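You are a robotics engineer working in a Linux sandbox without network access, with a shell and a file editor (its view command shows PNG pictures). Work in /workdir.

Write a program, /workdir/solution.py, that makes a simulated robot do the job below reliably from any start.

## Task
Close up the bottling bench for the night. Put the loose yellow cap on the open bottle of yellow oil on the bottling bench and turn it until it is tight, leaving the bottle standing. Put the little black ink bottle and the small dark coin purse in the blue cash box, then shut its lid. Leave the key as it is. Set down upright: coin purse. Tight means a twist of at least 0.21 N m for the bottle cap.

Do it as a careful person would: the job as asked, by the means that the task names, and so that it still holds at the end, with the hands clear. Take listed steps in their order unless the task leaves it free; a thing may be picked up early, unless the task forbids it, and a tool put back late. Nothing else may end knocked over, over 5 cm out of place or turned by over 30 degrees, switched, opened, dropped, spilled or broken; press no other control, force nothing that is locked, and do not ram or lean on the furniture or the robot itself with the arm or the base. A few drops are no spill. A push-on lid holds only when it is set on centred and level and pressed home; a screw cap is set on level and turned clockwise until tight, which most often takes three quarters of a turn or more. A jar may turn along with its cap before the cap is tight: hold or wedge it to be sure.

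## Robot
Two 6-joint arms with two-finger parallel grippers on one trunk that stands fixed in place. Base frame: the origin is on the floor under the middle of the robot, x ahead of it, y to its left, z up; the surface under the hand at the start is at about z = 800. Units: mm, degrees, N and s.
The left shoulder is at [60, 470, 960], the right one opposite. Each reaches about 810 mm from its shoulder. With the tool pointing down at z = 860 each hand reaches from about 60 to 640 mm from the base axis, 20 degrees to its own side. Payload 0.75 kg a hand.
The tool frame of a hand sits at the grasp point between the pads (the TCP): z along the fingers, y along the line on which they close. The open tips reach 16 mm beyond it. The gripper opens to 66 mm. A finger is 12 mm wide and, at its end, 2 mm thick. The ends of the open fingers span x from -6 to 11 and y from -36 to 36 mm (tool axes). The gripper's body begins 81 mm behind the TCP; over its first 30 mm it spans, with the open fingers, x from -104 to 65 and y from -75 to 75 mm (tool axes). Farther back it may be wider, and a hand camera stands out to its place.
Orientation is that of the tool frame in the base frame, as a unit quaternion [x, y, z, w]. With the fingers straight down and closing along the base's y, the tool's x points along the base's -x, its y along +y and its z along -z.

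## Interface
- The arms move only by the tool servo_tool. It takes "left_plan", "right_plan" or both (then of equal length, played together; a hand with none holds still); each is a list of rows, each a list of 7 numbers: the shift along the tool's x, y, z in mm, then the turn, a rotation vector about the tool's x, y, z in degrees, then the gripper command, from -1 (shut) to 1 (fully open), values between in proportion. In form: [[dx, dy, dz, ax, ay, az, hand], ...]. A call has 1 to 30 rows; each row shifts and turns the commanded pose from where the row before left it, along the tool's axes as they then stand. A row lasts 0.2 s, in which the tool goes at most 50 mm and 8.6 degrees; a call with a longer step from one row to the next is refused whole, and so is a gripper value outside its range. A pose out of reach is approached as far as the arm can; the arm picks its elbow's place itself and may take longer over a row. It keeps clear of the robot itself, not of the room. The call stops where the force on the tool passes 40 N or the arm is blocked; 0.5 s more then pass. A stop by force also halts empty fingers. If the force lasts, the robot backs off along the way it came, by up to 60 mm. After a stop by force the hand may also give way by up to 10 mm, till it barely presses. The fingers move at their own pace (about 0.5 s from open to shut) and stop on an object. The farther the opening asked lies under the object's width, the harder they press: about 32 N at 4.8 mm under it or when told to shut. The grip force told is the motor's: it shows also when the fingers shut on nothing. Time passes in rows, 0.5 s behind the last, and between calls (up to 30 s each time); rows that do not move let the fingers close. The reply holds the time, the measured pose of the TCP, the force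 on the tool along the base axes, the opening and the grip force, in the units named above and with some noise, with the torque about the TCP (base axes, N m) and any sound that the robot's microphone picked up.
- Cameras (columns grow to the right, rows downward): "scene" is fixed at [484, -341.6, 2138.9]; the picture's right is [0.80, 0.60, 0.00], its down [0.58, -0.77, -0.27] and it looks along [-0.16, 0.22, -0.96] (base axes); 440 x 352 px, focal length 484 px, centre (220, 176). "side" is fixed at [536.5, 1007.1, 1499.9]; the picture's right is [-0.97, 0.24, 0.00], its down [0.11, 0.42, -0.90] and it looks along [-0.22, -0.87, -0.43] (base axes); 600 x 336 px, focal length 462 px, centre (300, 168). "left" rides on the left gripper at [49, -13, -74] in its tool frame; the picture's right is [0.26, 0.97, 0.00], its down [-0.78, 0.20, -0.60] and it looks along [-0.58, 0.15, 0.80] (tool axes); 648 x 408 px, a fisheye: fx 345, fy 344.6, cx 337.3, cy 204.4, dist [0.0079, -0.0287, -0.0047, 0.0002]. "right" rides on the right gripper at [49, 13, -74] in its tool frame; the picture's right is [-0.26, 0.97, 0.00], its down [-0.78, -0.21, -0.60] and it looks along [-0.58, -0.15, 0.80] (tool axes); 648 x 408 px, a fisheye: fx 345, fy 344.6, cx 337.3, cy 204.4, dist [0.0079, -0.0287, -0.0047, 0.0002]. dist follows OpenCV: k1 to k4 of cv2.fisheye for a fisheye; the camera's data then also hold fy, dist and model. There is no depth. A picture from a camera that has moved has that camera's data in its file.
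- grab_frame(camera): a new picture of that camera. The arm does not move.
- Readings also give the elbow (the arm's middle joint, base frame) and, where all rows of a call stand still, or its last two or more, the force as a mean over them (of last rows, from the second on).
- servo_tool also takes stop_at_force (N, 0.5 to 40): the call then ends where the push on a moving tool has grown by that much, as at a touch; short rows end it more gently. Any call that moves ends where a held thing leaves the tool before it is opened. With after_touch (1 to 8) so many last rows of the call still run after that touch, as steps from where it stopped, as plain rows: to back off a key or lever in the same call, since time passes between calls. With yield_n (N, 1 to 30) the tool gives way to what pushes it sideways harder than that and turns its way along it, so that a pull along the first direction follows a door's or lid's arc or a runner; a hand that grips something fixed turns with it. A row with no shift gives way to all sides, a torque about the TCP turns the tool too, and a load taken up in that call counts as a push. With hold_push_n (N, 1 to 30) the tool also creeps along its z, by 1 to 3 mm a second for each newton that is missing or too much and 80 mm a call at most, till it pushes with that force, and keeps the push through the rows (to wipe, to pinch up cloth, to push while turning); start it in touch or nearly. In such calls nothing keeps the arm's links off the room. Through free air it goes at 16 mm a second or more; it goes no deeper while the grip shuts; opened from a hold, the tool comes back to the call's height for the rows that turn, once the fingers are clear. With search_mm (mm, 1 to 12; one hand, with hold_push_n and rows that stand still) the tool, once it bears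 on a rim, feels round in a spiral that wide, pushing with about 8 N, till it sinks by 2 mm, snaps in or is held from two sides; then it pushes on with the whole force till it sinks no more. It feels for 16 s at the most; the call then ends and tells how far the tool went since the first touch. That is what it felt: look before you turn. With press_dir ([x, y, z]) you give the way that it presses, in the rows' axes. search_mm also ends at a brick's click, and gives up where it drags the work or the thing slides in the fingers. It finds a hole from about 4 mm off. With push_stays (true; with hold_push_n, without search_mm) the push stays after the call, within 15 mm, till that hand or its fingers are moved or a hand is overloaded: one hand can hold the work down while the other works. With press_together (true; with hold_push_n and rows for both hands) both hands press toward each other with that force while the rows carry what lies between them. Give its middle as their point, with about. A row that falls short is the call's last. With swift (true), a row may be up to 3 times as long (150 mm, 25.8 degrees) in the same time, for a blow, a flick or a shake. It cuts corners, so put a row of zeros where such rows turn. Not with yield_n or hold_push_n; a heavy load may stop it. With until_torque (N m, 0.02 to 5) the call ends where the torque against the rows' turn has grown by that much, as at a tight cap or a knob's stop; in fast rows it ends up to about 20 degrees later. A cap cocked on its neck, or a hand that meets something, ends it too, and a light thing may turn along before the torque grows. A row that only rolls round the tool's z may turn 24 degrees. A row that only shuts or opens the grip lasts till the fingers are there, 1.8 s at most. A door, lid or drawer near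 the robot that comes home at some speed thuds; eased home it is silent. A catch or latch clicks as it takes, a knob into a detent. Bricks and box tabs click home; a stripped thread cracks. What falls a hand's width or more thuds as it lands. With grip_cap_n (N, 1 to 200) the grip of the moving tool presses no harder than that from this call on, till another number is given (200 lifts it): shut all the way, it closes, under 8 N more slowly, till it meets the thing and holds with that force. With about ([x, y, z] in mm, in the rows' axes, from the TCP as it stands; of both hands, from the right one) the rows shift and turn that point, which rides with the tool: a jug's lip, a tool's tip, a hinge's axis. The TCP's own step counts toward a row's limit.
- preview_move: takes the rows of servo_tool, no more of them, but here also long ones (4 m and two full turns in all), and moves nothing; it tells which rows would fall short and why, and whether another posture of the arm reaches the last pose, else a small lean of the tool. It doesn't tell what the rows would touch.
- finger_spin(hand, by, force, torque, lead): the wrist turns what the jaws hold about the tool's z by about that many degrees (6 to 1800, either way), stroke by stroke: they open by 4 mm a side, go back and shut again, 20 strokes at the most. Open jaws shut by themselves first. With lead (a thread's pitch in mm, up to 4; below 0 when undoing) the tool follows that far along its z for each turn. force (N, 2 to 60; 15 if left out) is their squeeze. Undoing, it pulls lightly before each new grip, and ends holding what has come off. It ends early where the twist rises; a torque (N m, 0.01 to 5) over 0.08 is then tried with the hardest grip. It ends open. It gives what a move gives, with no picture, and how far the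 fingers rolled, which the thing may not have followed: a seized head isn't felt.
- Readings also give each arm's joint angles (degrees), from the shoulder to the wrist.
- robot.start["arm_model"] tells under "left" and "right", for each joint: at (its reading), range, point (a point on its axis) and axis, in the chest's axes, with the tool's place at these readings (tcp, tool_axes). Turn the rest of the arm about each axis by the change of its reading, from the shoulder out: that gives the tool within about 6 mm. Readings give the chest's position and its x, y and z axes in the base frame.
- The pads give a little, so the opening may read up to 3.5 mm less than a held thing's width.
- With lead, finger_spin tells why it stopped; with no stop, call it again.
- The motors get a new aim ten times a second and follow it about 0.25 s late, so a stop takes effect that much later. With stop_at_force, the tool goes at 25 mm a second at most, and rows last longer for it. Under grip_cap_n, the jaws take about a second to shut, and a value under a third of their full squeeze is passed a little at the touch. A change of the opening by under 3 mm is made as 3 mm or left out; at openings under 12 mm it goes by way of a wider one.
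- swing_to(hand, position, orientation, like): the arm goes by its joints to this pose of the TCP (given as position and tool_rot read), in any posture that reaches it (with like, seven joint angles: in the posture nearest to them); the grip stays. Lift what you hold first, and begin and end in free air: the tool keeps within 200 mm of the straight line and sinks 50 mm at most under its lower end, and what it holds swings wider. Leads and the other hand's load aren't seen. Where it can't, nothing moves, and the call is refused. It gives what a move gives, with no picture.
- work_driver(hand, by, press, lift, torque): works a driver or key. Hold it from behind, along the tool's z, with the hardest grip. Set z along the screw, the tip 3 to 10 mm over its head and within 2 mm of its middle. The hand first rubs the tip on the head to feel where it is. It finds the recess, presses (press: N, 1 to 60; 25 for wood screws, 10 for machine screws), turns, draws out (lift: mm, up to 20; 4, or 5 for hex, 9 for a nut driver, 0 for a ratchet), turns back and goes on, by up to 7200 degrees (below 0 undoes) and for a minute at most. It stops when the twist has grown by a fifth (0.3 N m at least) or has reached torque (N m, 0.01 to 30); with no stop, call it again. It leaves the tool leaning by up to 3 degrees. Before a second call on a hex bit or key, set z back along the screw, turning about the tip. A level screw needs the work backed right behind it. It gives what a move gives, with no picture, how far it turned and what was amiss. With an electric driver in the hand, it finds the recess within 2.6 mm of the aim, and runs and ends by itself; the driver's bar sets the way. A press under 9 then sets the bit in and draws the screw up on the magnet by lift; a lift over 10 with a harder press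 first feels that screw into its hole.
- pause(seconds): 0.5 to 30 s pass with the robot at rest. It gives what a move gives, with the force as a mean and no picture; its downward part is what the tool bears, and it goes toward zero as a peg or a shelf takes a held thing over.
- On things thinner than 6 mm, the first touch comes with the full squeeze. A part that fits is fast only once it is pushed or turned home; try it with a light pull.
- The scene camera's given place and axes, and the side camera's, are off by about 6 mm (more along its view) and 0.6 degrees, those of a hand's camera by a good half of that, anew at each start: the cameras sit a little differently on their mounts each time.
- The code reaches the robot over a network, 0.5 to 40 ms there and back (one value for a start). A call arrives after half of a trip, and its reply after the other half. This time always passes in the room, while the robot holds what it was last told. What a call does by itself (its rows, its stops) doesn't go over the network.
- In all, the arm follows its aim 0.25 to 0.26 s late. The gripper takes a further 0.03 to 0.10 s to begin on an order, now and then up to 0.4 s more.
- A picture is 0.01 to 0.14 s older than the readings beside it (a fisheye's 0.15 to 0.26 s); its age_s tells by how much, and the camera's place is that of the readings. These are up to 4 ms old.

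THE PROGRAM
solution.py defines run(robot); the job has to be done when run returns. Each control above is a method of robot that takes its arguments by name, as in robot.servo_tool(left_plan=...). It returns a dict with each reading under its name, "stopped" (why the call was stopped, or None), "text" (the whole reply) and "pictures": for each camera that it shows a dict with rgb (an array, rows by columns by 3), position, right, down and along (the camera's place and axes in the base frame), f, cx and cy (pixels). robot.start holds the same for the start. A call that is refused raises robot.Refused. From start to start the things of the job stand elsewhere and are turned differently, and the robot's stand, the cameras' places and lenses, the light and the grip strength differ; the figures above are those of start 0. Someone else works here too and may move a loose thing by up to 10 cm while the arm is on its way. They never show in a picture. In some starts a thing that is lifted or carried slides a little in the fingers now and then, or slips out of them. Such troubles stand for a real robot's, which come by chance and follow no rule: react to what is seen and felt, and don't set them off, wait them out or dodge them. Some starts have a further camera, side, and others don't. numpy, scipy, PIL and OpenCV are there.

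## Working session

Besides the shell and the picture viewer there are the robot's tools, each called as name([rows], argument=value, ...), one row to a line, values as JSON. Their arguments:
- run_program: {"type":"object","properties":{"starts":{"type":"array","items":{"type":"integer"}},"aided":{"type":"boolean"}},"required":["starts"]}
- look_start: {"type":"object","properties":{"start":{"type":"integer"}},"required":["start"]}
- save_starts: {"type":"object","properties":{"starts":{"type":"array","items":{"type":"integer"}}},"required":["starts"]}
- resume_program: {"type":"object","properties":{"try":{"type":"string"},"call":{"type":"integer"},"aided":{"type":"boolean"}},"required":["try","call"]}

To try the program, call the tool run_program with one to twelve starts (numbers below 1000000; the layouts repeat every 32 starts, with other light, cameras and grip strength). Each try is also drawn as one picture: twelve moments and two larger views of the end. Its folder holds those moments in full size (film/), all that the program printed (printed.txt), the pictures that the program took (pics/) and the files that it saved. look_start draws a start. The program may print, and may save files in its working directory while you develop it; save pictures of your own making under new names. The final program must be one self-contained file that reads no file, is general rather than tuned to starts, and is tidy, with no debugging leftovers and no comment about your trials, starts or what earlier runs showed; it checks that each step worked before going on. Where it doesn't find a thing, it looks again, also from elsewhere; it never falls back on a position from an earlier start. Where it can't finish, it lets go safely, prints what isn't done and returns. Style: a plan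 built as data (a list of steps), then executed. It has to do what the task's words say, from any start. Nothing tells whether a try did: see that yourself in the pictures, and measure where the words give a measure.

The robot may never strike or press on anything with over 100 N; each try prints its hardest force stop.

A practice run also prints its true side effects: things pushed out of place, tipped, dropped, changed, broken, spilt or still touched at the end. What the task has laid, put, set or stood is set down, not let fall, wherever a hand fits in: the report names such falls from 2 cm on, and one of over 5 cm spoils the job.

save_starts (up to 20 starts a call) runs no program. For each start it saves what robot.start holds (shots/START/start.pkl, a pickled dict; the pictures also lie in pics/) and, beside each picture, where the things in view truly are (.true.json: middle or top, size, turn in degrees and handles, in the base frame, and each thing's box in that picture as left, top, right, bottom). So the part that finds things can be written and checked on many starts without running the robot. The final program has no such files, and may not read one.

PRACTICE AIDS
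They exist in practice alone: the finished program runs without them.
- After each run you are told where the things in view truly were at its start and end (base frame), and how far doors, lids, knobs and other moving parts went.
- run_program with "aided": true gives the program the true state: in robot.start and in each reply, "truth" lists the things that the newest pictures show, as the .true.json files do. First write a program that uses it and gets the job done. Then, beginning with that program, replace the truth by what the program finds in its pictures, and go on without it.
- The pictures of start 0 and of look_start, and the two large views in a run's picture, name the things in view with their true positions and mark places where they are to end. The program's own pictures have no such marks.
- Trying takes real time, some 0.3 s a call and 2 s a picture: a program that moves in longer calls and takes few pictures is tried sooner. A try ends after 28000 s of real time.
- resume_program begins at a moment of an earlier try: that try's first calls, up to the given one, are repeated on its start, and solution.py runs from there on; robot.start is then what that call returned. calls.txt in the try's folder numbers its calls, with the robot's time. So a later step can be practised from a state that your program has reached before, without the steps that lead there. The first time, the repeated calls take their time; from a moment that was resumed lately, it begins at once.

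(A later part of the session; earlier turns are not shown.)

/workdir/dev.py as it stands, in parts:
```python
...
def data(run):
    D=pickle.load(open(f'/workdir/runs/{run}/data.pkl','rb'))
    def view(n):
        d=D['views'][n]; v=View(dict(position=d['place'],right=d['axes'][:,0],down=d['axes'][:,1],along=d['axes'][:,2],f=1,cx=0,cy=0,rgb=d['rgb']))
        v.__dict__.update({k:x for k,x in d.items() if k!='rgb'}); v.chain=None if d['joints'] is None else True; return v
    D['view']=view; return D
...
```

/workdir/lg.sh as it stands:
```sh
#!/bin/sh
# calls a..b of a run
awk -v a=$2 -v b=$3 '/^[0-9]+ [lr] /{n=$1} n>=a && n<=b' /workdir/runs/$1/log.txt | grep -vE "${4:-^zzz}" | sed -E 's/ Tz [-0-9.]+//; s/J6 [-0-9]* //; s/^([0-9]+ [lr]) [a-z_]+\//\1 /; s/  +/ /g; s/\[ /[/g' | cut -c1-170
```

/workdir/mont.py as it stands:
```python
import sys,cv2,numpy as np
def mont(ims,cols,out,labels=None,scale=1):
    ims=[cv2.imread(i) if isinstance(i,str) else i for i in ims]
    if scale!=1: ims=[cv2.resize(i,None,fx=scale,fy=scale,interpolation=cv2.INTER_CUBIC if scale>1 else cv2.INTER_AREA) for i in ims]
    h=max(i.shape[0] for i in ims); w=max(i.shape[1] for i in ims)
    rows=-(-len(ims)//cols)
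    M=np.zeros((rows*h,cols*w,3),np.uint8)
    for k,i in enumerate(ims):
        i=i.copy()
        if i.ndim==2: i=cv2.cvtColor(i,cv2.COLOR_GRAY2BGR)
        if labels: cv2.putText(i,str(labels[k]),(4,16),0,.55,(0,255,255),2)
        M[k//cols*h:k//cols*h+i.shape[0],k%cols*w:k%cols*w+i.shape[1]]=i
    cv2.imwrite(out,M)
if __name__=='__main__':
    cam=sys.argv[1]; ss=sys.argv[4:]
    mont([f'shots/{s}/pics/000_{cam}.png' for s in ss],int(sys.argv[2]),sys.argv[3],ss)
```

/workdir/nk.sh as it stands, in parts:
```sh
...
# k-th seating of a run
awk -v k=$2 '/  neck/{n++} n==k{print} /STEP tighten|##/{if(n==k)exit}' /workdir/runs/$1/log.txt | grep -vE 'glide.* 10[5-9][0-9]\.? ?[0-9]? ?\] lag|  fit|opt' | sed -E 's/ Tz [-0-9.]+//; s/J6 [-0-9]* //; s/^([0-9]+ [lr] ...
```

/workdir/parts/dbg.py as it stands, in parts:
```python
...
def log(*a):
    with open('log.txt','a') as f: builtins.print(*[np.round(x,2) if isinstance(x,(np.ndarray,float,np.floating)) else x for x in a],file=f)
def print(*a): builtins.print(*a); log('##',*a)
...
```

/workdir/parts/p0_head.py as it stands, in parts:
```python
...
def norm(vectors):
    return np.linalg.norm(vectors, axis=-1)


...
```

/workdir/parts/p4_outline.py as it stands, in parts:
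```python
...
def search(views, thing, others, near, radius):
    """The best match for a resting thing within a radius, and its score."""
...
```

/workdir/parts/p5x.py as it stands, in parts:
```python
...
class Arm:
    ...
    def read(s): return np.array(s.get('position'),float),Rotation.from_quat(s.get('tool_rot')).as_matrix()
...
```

View /workdir/runs/032_start101/film.png

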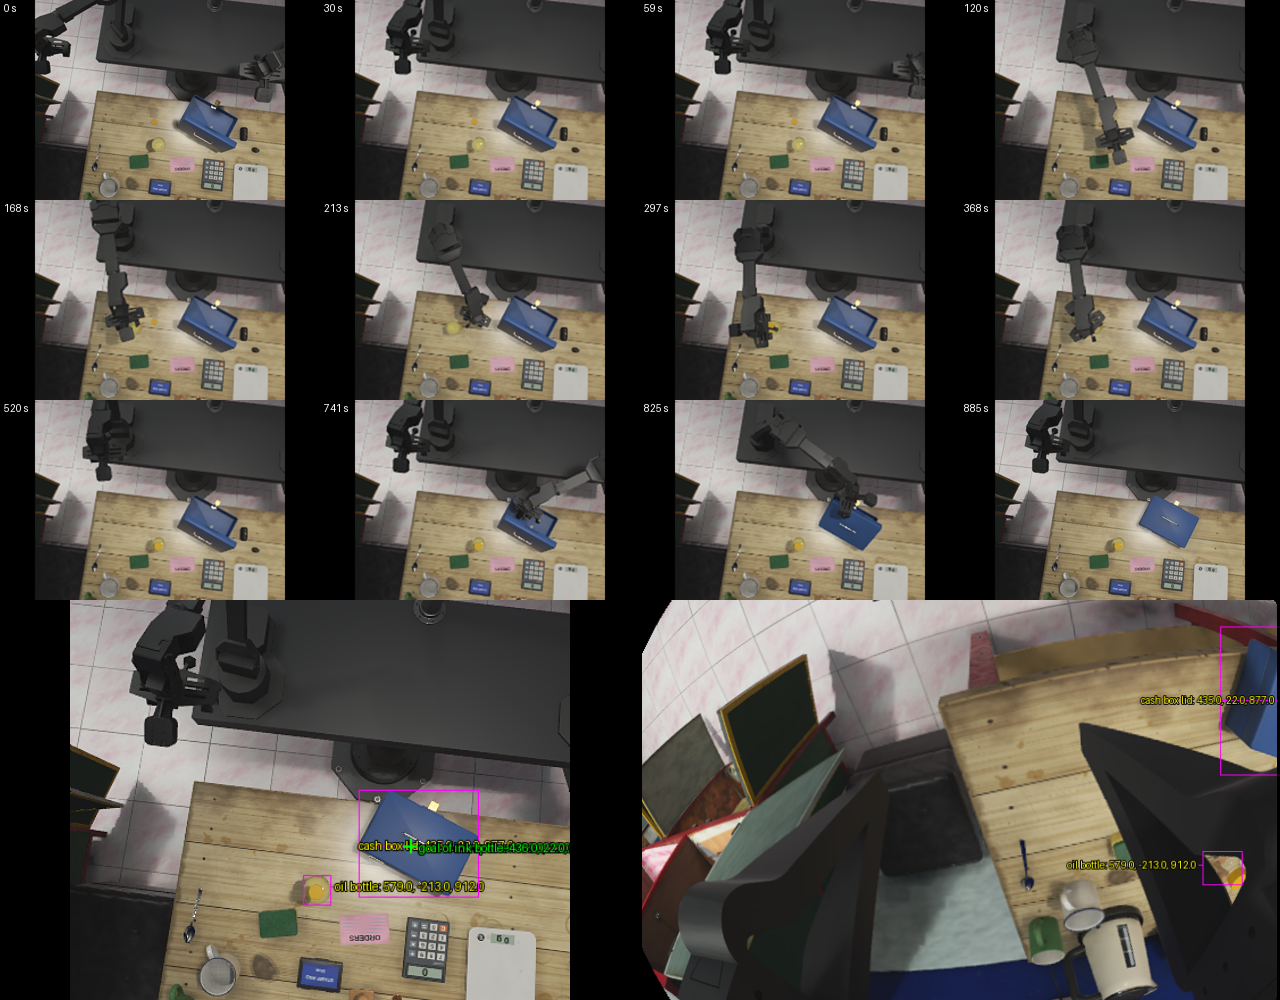

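```bash
cd /workdir && awk '/STEP return_bottle/{f=1} f{print} /##/{if(f)exit}' runs/031_start91/log.txt | sed -E 's/ Tz [-0-9.]+//; s/J6 [-0-9]* //; s/  +/ /g; s/\[ /[/g' | cut -c1-130 | awk 'NR<4||NR>9' | head -52
```

```text
STEP return_bottle 
 opt take the oil bottle [149.8 -7.53 0. 210. 6.3 ] [21. 27. 35. 30.]
273 r pick/grip [471.3 -225.1 1060. ] lag [1 -3 2] F [-19 -11 -9] w 44.5 
280 r pick/glide [467.6 -224.1 1027.2] lag [4 -1 -11] F [17 9 5] w 44.5 
281 r pick/glide [467.9 -224.5 1023.6] lag [5 -1 -12] F [18 10 4] w 44.5 
282 r pick/glide [467.4 -223.6 1023. ] lag [4 -1 -11] F [17 12 6] w 44.5 
283 r pick/glide [467.2 -224.3 1019.9] lag [4 -1 -11] F [12 7 2] w 44.5 
284 r pick/grip [467.4 -224.1 1018.7] lag [4 0 -12] F [13 8 1] w 28.2 
285 r pick/glide [465.8 -224.4 1021. ] lag [2 -1 -16] F [4 2 -8] w 28.2 
286 r pick/glide [467.8 -224.5 1029.7] lag [2 -2 -15] F [-5 -3 -12] w 28.2 
287 r pick/glide [467.6 -224.6 1029.9] lag [3 -2 -18] F [-3 -1 -12] w 28.2 
 opt put the oil bottle down [9.35] [21. 25.]
288 r set_down/glide [472.9 -224.7 1032. ] lag [0 -2 -2] F [-16 -10 -11] w 28.2 
289 r set_down/glide [480. -227.6 1029.9] lag [0 -2 -2] F [-17 -10 -11] w 28.2 
290 r set_down/glide [485.9 -228.4 1030.7] lag [0 -2 -2] F [-17 -10 -11] w 28.2 
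291 r set_down/glide [492.2 -229.8 1029.6] lag [0 -1 -2] F [-17 -10 -10] w 28.0 
292 r set_down/glide [497.9 -231.9 1030.6] lag [-1 -2 -2] F [-19 -10 -12] w 28.0 
293 r set_down/glide [504.4 -233.2 1029.9] lag [0 -2 -3] F [-20 -10 -12] w 28.0 
294 r set_down/glide [510. -235.3 1030.5] lag [0 -3 -3] F [-13 -6 -7] w 28.0 
295 r set_down/glide [515.8 -233.7 1030.2] lag [-1 -1 -3] F [-20 -10 -12] w 28.0 
296 r set_down/glide [523.7 -238. 1030.8] lag [0 -1 -3] F [-21 -10 -12] w 28.0 
297 r set_down/lower [523.6 -238. 1030.9] lag [3 -2 -4] F [6 3 3] w 28.0 
298 r set_down/lower [522.5 -237.7 1023.7] lag [3 -2 -11] F [14 8 1] w 28.0 
299 r set_down/lower [523.3 -237.3 1022.6] lag [4 -2 -17] F [17 9 1] w 28.0 
300 r set_down/lower [522.8 -236.8 1020.1] lag [5 -2 -22] F [24 12 2] w 28.0 
301 r set_down/lower [522.7 -236.9 1019.3] lag [5 -1 -26] F [14 7 -6] w 28.0 
302 r set_down/lower [521.9 -237.3 1023.7] lag [5 -1 -24] F [26 12 3] w 28.0 
303 r set_down/lower [521.4 -237. 1021.1] lag [3 -2 -20] F [-1 0 -10] w 28.0 
304 r set_down/lower [522.7 -236.2 1021.3] lag [3 -1 -15] F [12 6 0] w 28.0 
305 r set_down/lower [522.8 -236.6 1018.7] lag [3 0 -13] F [8 4 -1] w 28.0 
306 r set_down/lower [522.7 -236.6 1018.7] lag [3 0 -10] F [20 10 9] w 28.0 
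307 r set_down/lower [522. -237.1 1018.6] lag [3 0 -5] F [4 2 3] w 28.0 
308 r set_down/lower [521.6 -237.4 1018.7] lag [1 0 3] F [-6 -2 0] w 28.0 
309 r set_down/lower [522.3 -237.1 1018.4] lag [1 0 10] F [-8 -2 4] w 28.0 
310 r set_down/lower [523.4 -236.1 1018. ] lag [2 1 19] F [1 1 14] w 28.0 
311 r lower/relax [523.1 -238.5 1019.5] lag [0 -2 -4] F [-20 -10 -11] w 28.0 
312 r let_go/grip [523.6 -238.2 1019.7] lag [0 -2 -4] F [-5 -1 -2] w 43.0 
313 r let_go/glide [524.3 -238.3 1025.3] lag [0 -2 -4] F [-20 -9 -12] w 43.0 
314 r let_go/glide [523.4 -238.8 1029.6] lag [0 -3 -3] F [-21 -10 -14] w 43.0 
315 r let_go/glide [524.2 -238.4 1032.7] lag [1 -3 -5] F [-19 -10 -13] w 43.0 
316 r let_go/glide [523.9 -238.7 1040.2] lag [1 -3 -4] F [-21 -11 -13] w 43.0 
317 r let_go/glide [524.4 -238.7 1044.3] lag [2 -4 -3] F [-22 -12 -13] w 43.0 
318 r let_go/glide [523.5 -238.1 1049.3] lag [2 -4 -3] F [-21 -12 -13] w 43.0 
319 r let_go/glide [523.1 -237.6 1053.1] lag [2 -3 -6] F [-19 -8 -13] w 43.0 
320 r let_go/glide [522.8 -238.8 1058.8] lag [1 -3 -6] F [-18 -9 -14] w 43.0 
321 r let_go/glide [523.5 -239. 1067.5] lag [1 -3 -3] F [-23 -12 -15] w 43.0 
322 r round/grip [523.6 -238.9 1067.8] lag [2 -3 -3] F [-22 -11 -16] w 65.8 
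323 r move_to/sweep [258.9 -435.4 1147.5] lag [5 -2 -4] F [10 1 6] w 66.0 
325 r move_to/sweep [354. -303.6 1114.6] lag [0 -4 -1] F [-11 -7 -12] w 66.0 
327 r move_to/sweep [465.8 -334.5 1112.9] lag [0 -2 -1] F [-17 -4 -15] w 66.0 
329 r move_to/sweep [421. -417.3 1110.6] lag [6 -2 -12] F [15 2 3] w 66.0 
331 r move_to/sweep [356.7 -308.9 1110.7] lag [5 -1 -9] F [16 7 5] w 66.0 
```

View /workdir/runs/031_start91/film.png

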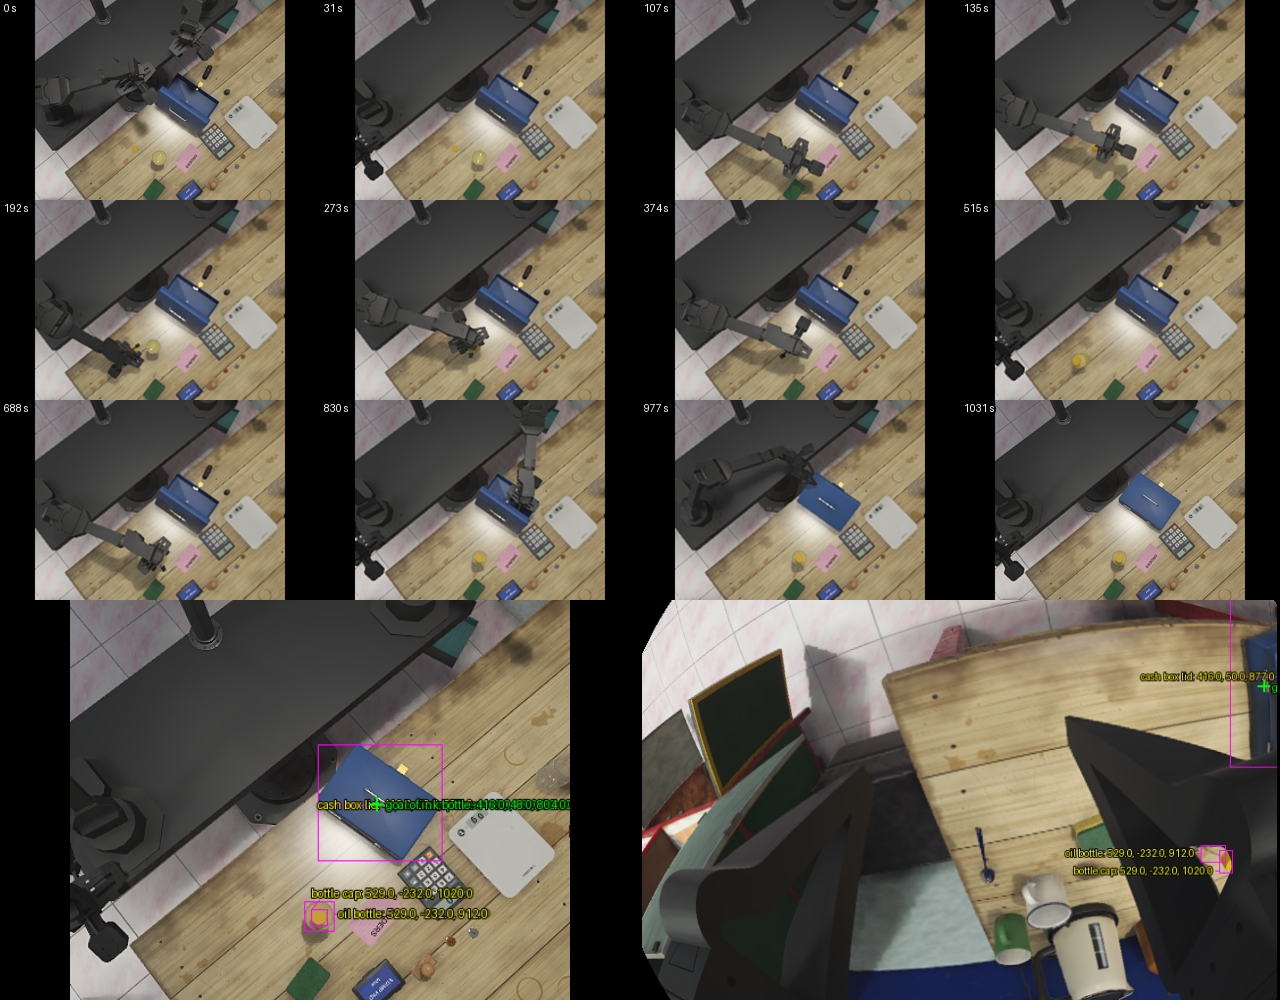

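```bash
cd /workdir && cat > t33.py <<'EOF'
from dev import *
D=data('031_start91'); print([(i,v['tag'].split('/')[-2][:6]) for i,v in enumerate(D['views']) if 30<i<66])
ns=[i for i,v in enumerate(D['views']) if 'shift_bottle' in v['tag']][8:16]
ns=ns+[ns[-1]+1]
mont([cv2.resize(np.uint8(D['views'][n]['rgb'][...,::-1]),(400,252)) for n in ns],3,'v/a.png',[str(n) for n in ns])
EOF
python3 t33.py; ./lg.sh 031_start91 331 362 | cut -c1-100
```

```text
[(31, 'grip_c'), (32, 'grip_c'), (33, 'tighte'), (34, 'grip_c'), (35, 'grip_c'), (36, 'tighte'), (37, 'shift_'), (38, 'shift_'), (39, 'shift_'), (40, 'shift_'), (41, 'shift_'), (42, 'shift_'), (43, 'shift_'), (44, 'shift_'), (45, 'recove'), (46, 'look_a'), (47, 'look_a'), (48, 'look_a'), (49, 'look_a'), (50, 'look_a'), (51, 'look_a'), (52, 'look_a'), (53, 'look_a'), (54, 'look_a'), (55, 'look_a'), (56, 'look_a'), (57, 'look_a'), (58, 'look_a'), (59, 'look_a'), (60, 'look_a'), (61, 'look_a'), (62, 'recove'), (63, 'look_a'), (64, 'look_a'), (65, 'look_a')]
331 r sweep [356.7 -308.9 1110.7] lag [5 -1 -9] F [16 7 5] w 66.0 
333 r sweep [327.9 -223.8 1129.3] lag [1 -3 -1] F [-11 -11 -14] w 66.0 
335 r sweep [266.1 -167.1 1128.8] lag [6 2 -9] F [11 14 6] w 66.0 
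337 r sweep [257.3 -288.2 1139.1] lag [4 2 -5] F [9 10 3] w 66.0 
339 r sweep [252.4 -502.9 1155.5] lag [5 -3 -5] F [10 -1 5] w 66.0 
 refine oil bottle [515.36 -236.65 800. ] 165.68 0.01
## Trying to put the bottle back: the oil bottle is not seen where it should be.
340 r relax [252.5 -505.8 1154.9] lag [-1 -3 0] F [0 3 4] w 66.0 
341 l relax [249.5 501.9 1162.8] lag [-3 1 0] F [-1 -4 0] w 66.0 
343 r grip [252.5 -506.1 1154.9] lag [-1 -3 0] F [-2 2 1] w 66.0 
344 r sweep [256.9 -441.3 1155. ] lag [-2 -3 -2] F [-7 -3 -12] w 66.0 
346 r sweep [351.9 -298.6 1108.5] lag [-1 -4 -1] F [-12 -8 -12] w 66.0 
348 r sweep [477. -328.4 1114.1] lag [0 -2 -2] F [-18 -5 -15] w 66.0 
350 r sweep [411.8 -415.7 1105.4] lag [6 -1 -11] F [18 3 4] w 66.0 
352 r sweep [347.7 -315.3 1115.1] lag [5 -1 -5] F [10 4 5] w 66.0 
354 r sweep [322.5 -226.7 1135.8] lag [1 -4 2] F [-7 -9 -7] w 66.0 
356 r sweep [250.6 -162.6 1131.2] lag [1 -3 6] F [1 -1 5] w 66.0 
358 r sweep [258.1 -301.5 1148.5] lag [5 1 -2] F [8 9 8] w 66.0 
360 r sweep [251.9 -504. 1158.3] lag [5 -4 -2] F [10 0 7] w 66.0 
361 l grip [249.5 501.9 1162.8] lag [-3 1 0] F [0 -1 0] w 66.0 
362 l sweep [276.1 437.3 1147.1] lag [-3 2 -1] F [-9 2 -10] w 66.0 
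```

View /workdir/v/a.png

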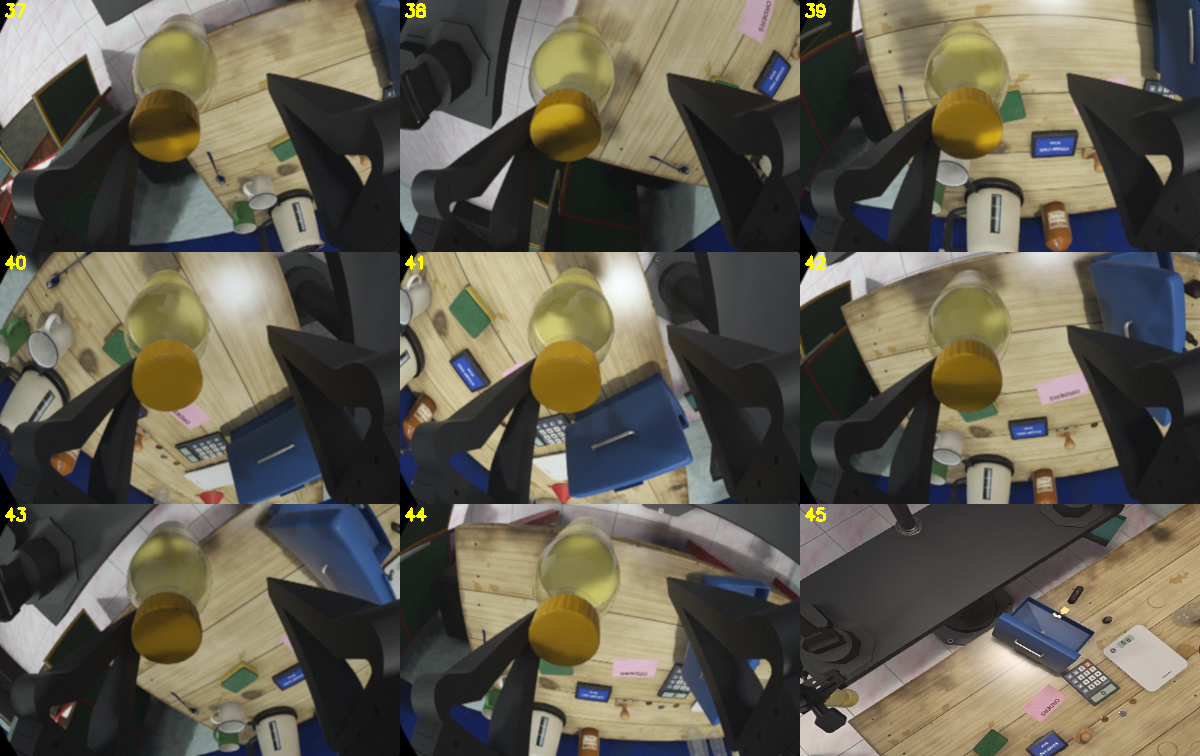

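```bash
cd /workdir && for d in runs/02[2356]* runs/03*; do awk -v d=$(basename $d) '/^STEP/{s=$2} (s=="fetch_bottle"||s=="return_bottle") && /pick\/glide|set_down\/|let_go\/grip/{match($0,/ w [0-9.]+/); w=substr($0,RSTART+3,RLENGTH-3); if(w<35){ if(!on){printf "%s %s %s", d, s, w; on=1}; last=w} else if(on){print " -> " last, "open " w; on=0}}' $d/log.txt; done; cat > t33.py <<'EOF'
from dev import *
D=data('031_start91')
ims=[cv2.resize(np.uint8(D['views'][n]['rgb'][90:290,150:380,::-1]),None,fx=2,fy=2,interpolation=cv2.INTER_CUBIC) for n in (40,47)]+[cv2.resize(np.uint8(D['views'][n]['rgb'][...,::-1]),(460,290)) for n in (48,49)]
mont(ims,2,'v/a.png',['40','47','48','49'])
EOF
python3 t33.py; grep -c heard runs/031_start91/log.txt
```

```text
022_start7 fetch_bottle 25.2 -> 25.2 open 43.2
023_start61 fetch_bottle 25.3 -> 25.3 open 43.2
023_start61 return_bottle 30.2 -> 30.1 open 43.0
023_start7 fetch_bottle 25.0 -> 0.0 open 43.0
023_start7 fetch_bottle 25.2 -> 25.2 open 43.2
023_start7 fetch_bottle 25.2 -> 25.2 open 43.2
023_start7 return_bottle 30.0 -> 30.0 open 43.0
025_start37 fetch_bottle 25.3 -> 25.3 open 43.1
025_start37 return_bottle 29.9 -> 29.9 open 42.9
025_start61 fetch_bottle 25.4 -> 25.4 open 43.4
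025_start7 fetch_bottle 29.5 -> 29.5 open 44.4
025_start7 fetch_bottle 25.4 -> 25.4 open 43.4
026_start71 fetch_bottle 24.8 -> 24.5 open 43.4
026_start71 return_bottle 28.9 -> 28.6 open 43.4
026_start93 fetch_bottle 25.2 -> 25.2 open 43.2
026_start93 return_bottle 29.5 -> 29.5 open 43.5
030_start84 fetch_bottle 24.8 -> 24.4 open 43.6
030_start84 return_bottle 28.8 -> 28.0 open 43.2
031_start91 fetch_bottle 25.2 -> 25.2 open 43.2
031_start91 return_bottle 28.2 -> 28.0 open 43.0
031_start91 return_bottle 30.0 -> 30.0 open 43.0
032_start101 fetch_bottle 24.6 -> 24.6 open 42.6
032_start101 return_bottle 29.3 -> 29.3 open 43.4
032_start92 fetch_bottle 25.5 -> 25.3 open 43.5
032_start92 return_bottle 29.4 -> 29.2 open 43.2
1
```

View /workdir/v/a.png

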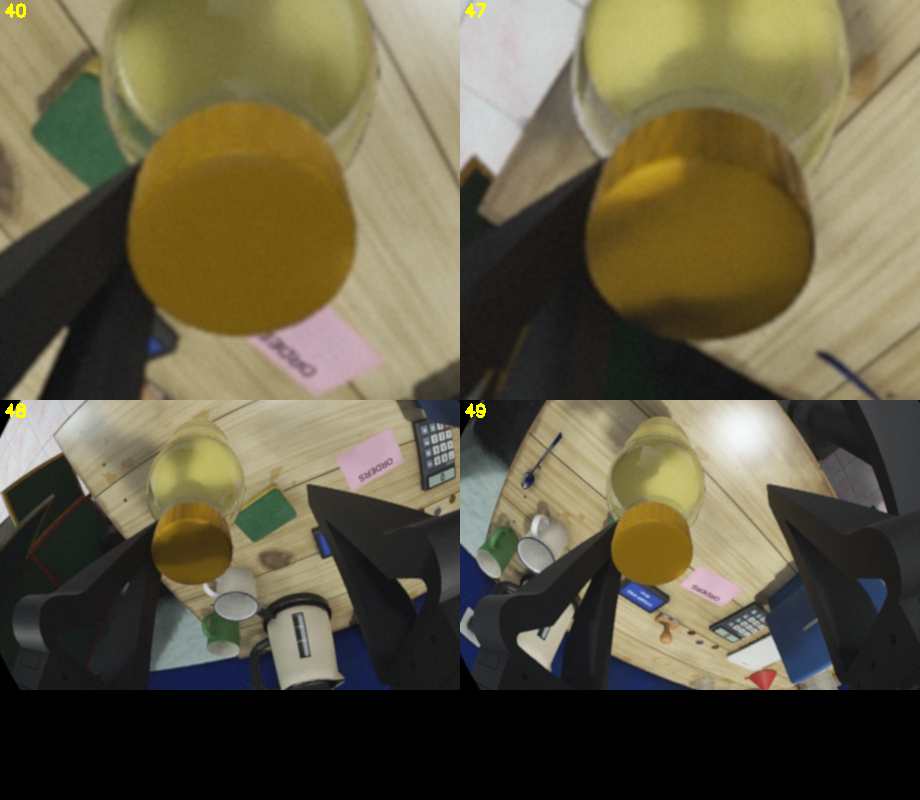

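```bash
cd /workdir && ls runs/031_start91 | head -30 | tr '\n' ' '; cat > t34.py <<'EOF'
import re,glob,numpy as np
for d in sorted(glob.glob('runs/0[123]*')):
    try: L=open(d+'/log.txt').read().split('\n')
    except Exception: continue
    last={}
    for l in L:
        for n,v in re.findall(r'(oil|cap|ink|purse|cash box)\[(-?\d+ -?\d+ -?\d+ -?\d+ -?\d+)\]',l):
            v=np.array(v.split(),float); w=re.search(r' w ([0-9.]+)',l)
            if n in last and np.linalg.norm((v-last[n])[:3])>(12 if n!='cash box' else 1.9) and w and (float(w[1])>36 or n=='cash box'): print(d[5:],n,last[n],v,l[:40])
            last[n]=v
EOF
python3 t34.py | cut -c1-150
```

```text
calls.txt data.pkl film film.png log.txt pics printed.txt solution.py state105.pkl state172.pkl state272.pkl state378.pkl state39.pkl state417.pkl state498.pkl state551.pkl state615.pkl state684.pkl 022_start6 purse [434.  -2. 848. 179.  24.] [432.  -3. 836. 176.   0.] 416 l let_go/grip [408.9  -0.3 866.5] la
022_start6 cash box [447. -45. 829. -90.   0.] [449. -47. 829. -89.   0.] 464 r shut_lid/swing_lid [ 389.8 -138.8 
022_start7 cap [ 493. -222. 1030.  -91.   17.] [ 550. -221.  820.  127.  125.] 145 r let_go/grip [ 494.2 -221.9 1038.8]
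023_start7 oil [ 500. -229.  915. -163.   10.] [ 519. -233.  912. -164.    0.] 144 r let_go/grip [ 483.7 -226.8 1028.3]
025_start61 cap [ 505. -257. 1025.   40.   51.] [ 728. -321.  817.  -96.   99.] 364 r let_go/grip [ 505.8 -266.1 1017.6]
025_start61 cap [ 728. -321.  817.  -96.   99.] [ 632. -503.  813.  -61.  156.] 365 r let_go/glide [ 505.6 -265.8 1021.3
027_start67 cash box [415. -44. 829.  -8.   0.] [413. -44. 829.  -9.   0.] 419 l shut_lid/glide [268.4 -92.3 896.1]
```

```bash
cd /workdir && cat parts/p2_view.py | sed -n 1,100p
```

```text
# ---------------------------------------------------------------- pictures

# One finger in the tool frame, y counted from its pad: the three edges that the camera sees against
# the room, and two convex parts that hold all of it.
FINGER_EDGES = [((8.45, 4.2, 14.3), (13.8, 15.1, -11.7), 10), ((0.6, 0.0, 16.3), (6.0, 0.0, 16.3), 5),
                ((-14.45, 3.6, -19.7), (-2.1, 0.15, 14.3), 10)]
FINGER_PARTS = [np.vstack([lattice([-2, 8.5], [-0.3, 4], [16.6]), lattice([-21, 19], [3, 25], [-36])]),
                np.vstack([lattice([-17, 17], [2, 22], [-24]), lattice([-24, 24], [2, 36], [-42, -66])])]


class View:
    """A picture with its camera, and its colours relative to the bench's wood."""

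    def __init__(self, picture):
        self.place = np.array(picture["position"], float)
        self.axes = rot(rotvec(np.column_stack([picture["right"], picture["down"], picture["along"]])))
        self.focal = np.array([picture["f"], picture.get("fy", picture["f"])])
        self.centre = np.array([picture["cx"], picture["cy"]])
        self.fisheye = np.r_[1.0, picture["dist"]] if picture.get("model") == "fisheye" else None
        self.rgb = np.asarray(picture["rgb"], np.float32)
        self.free = np.ones(self.rgb.shape[:2], np.uint8)
        self.chain = self.joints = self.mount = self.opening = None
        self.texture = self.covered = self.flattened_at = None

        level = np.log(blur(self.rgb, 0.7) + 6)
        tones = np.dstack([level[..., 0] - level[..., 1], level[..., 2] - level[..., 1], level[..., 1]])
        woody = (abs(tones[..., 0] - 0.16) < 0.19) & (abs(tones[..., 1] + 0.31) < 0.19) & (tones[..., 2] > 4.4)
        wood = np.median(tones[woody], axis=0) if woody.mean() > 0.02 else np.float32([0.1, -0.26, 5.2])
        self.red, self.blue, self.bright = np.moveaxis(tones - wood, 2, 0)
        self.cold = level[..., 2] - level[..., 0]

    def ride_on(self, chain, read, opening):
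        """Note the hand that carries the camera, from its pose as read."""
        self.chain, self.joints, self.opening = chain, chain.inverse(*read)[0], opening
        self.mount = read.inverse() @ Pose(self.place, self.axes)
        self.follow_hand()

    def follow_hand(self):
        """Put the camera where the arm's model has it, and mask the fingers."""
        self.place, self.axes, _ = self.chain.camera(self)
        self.free, tool = np.ones_like(self.free), self.chain.true_tool(self.joints)
        self.free = self.without([tool.outward((part + [0, self.opening / 2, 0]) * [1, side, 1])
                                  for part in FINGER_PARTS for side in (-1, 1)]).free

    def project(self, points):
        seen = (points - self.place) @ self.axes
        if self.fisheye is None:
            return seen[..., :2] / np.maximum(seen[..., 2:], 1.0) * self.focal + self.centre
        radius = np.hypot(seen[..., 0], seen[..., 1]) + 1e-9
        angle = np.minimum(np.arctan2(radius, seen[..., 2]), 1.45)
        bent = angle * np.polyval(self.fisheye[::-1], angle * angle)
        return seen[..., :2] * (bent / radius)[..., None] * self.focal + self.centre

    def hull(self, points):
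        """Indices, in order, of the points that outline a convex body."""
        rays = points - self.place
        ahead = rays.mean(0) / norm(rays.mean(0))
        right = np.cross(self.axes[:, 1], ahead)
        flat = rays @ np.column_stack([right, np.cross(ahead, right)]) / np.maximum(rays @ ahead, 1.0)[:, None]
        return cv2.convexHull(np.float32(flat * 1000), returnPoints=False).ravel()

    def polygon(self, points):
        """Outline of a convex body, in pixels."""
        corners = points[self.hull(points)]
        dense = np.linspace(corners, np.roll(corners, -1, axis=0), 8, endpoint=False, axis=1)
        return np.float32(np.clip(self.project(dense.reshape(-1, 3)), -4000, 4000))

    def silhouette(self, parts):
        mask = np.zeros_like(self.free)
        for part in parts:
            cv2.fillPoly(mask, [np.int32(self.polygon(part) * 16)], 1, shift=4)
        return mask

    def without(self, parts):
        """A copy that leaves out the pixels behind these convex parts, with a margin."""
        view = copy.copy(self)
        margin = np.ones((5, 5) if self.chain is None else (9, 9), np.uint8)
        view.free = self.free * (1 - cv2.dilate(self.silhouette(parts), margin))
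        return view

    def is_free(self, pixels):
        return cv2.remap(self.free, np.float32(pixels)[None], None, cv2.INTER_NEAREST)[0] > 0

    def sample(self, image, points):
        """An image's values at rows of points in the room."""
        return cv2.remap(np.float32(image), np.float32(self.project(points)), None, cv2.INTER_LINEAR)


def find_edges(image, pixels, normals, reach):
    """Along each normal, the offset and size of the image's steepest rise."""
    steps = np.arange(-reach - 1.5, reach + 1.6, 0.5)
    spots = np.float32(pixels[:, None] + normals[:, None] * steps[:, None])
    values = cv2.remap(image, spots, None, cv2.INTER_LINEAR, borderMode=cv2.BORDER_REPLICATE)
    rise = cv2.GaussianBlur(values[:, 4:] - values[:, :-4], (5, 1), 1)
    best = rise[:, 1:-1].argmax(1) + 1
    before, peak, after = (rise[np.arange(len(best)), best + k] for k in (-1, 0, 1))
    fine = np.clip((before - after) / np.minimum(2 * (before - 2 * peak + after), -1e-9), -1, 1)
    return steps[2:-2][best] + 0.5 * fine, peak
```

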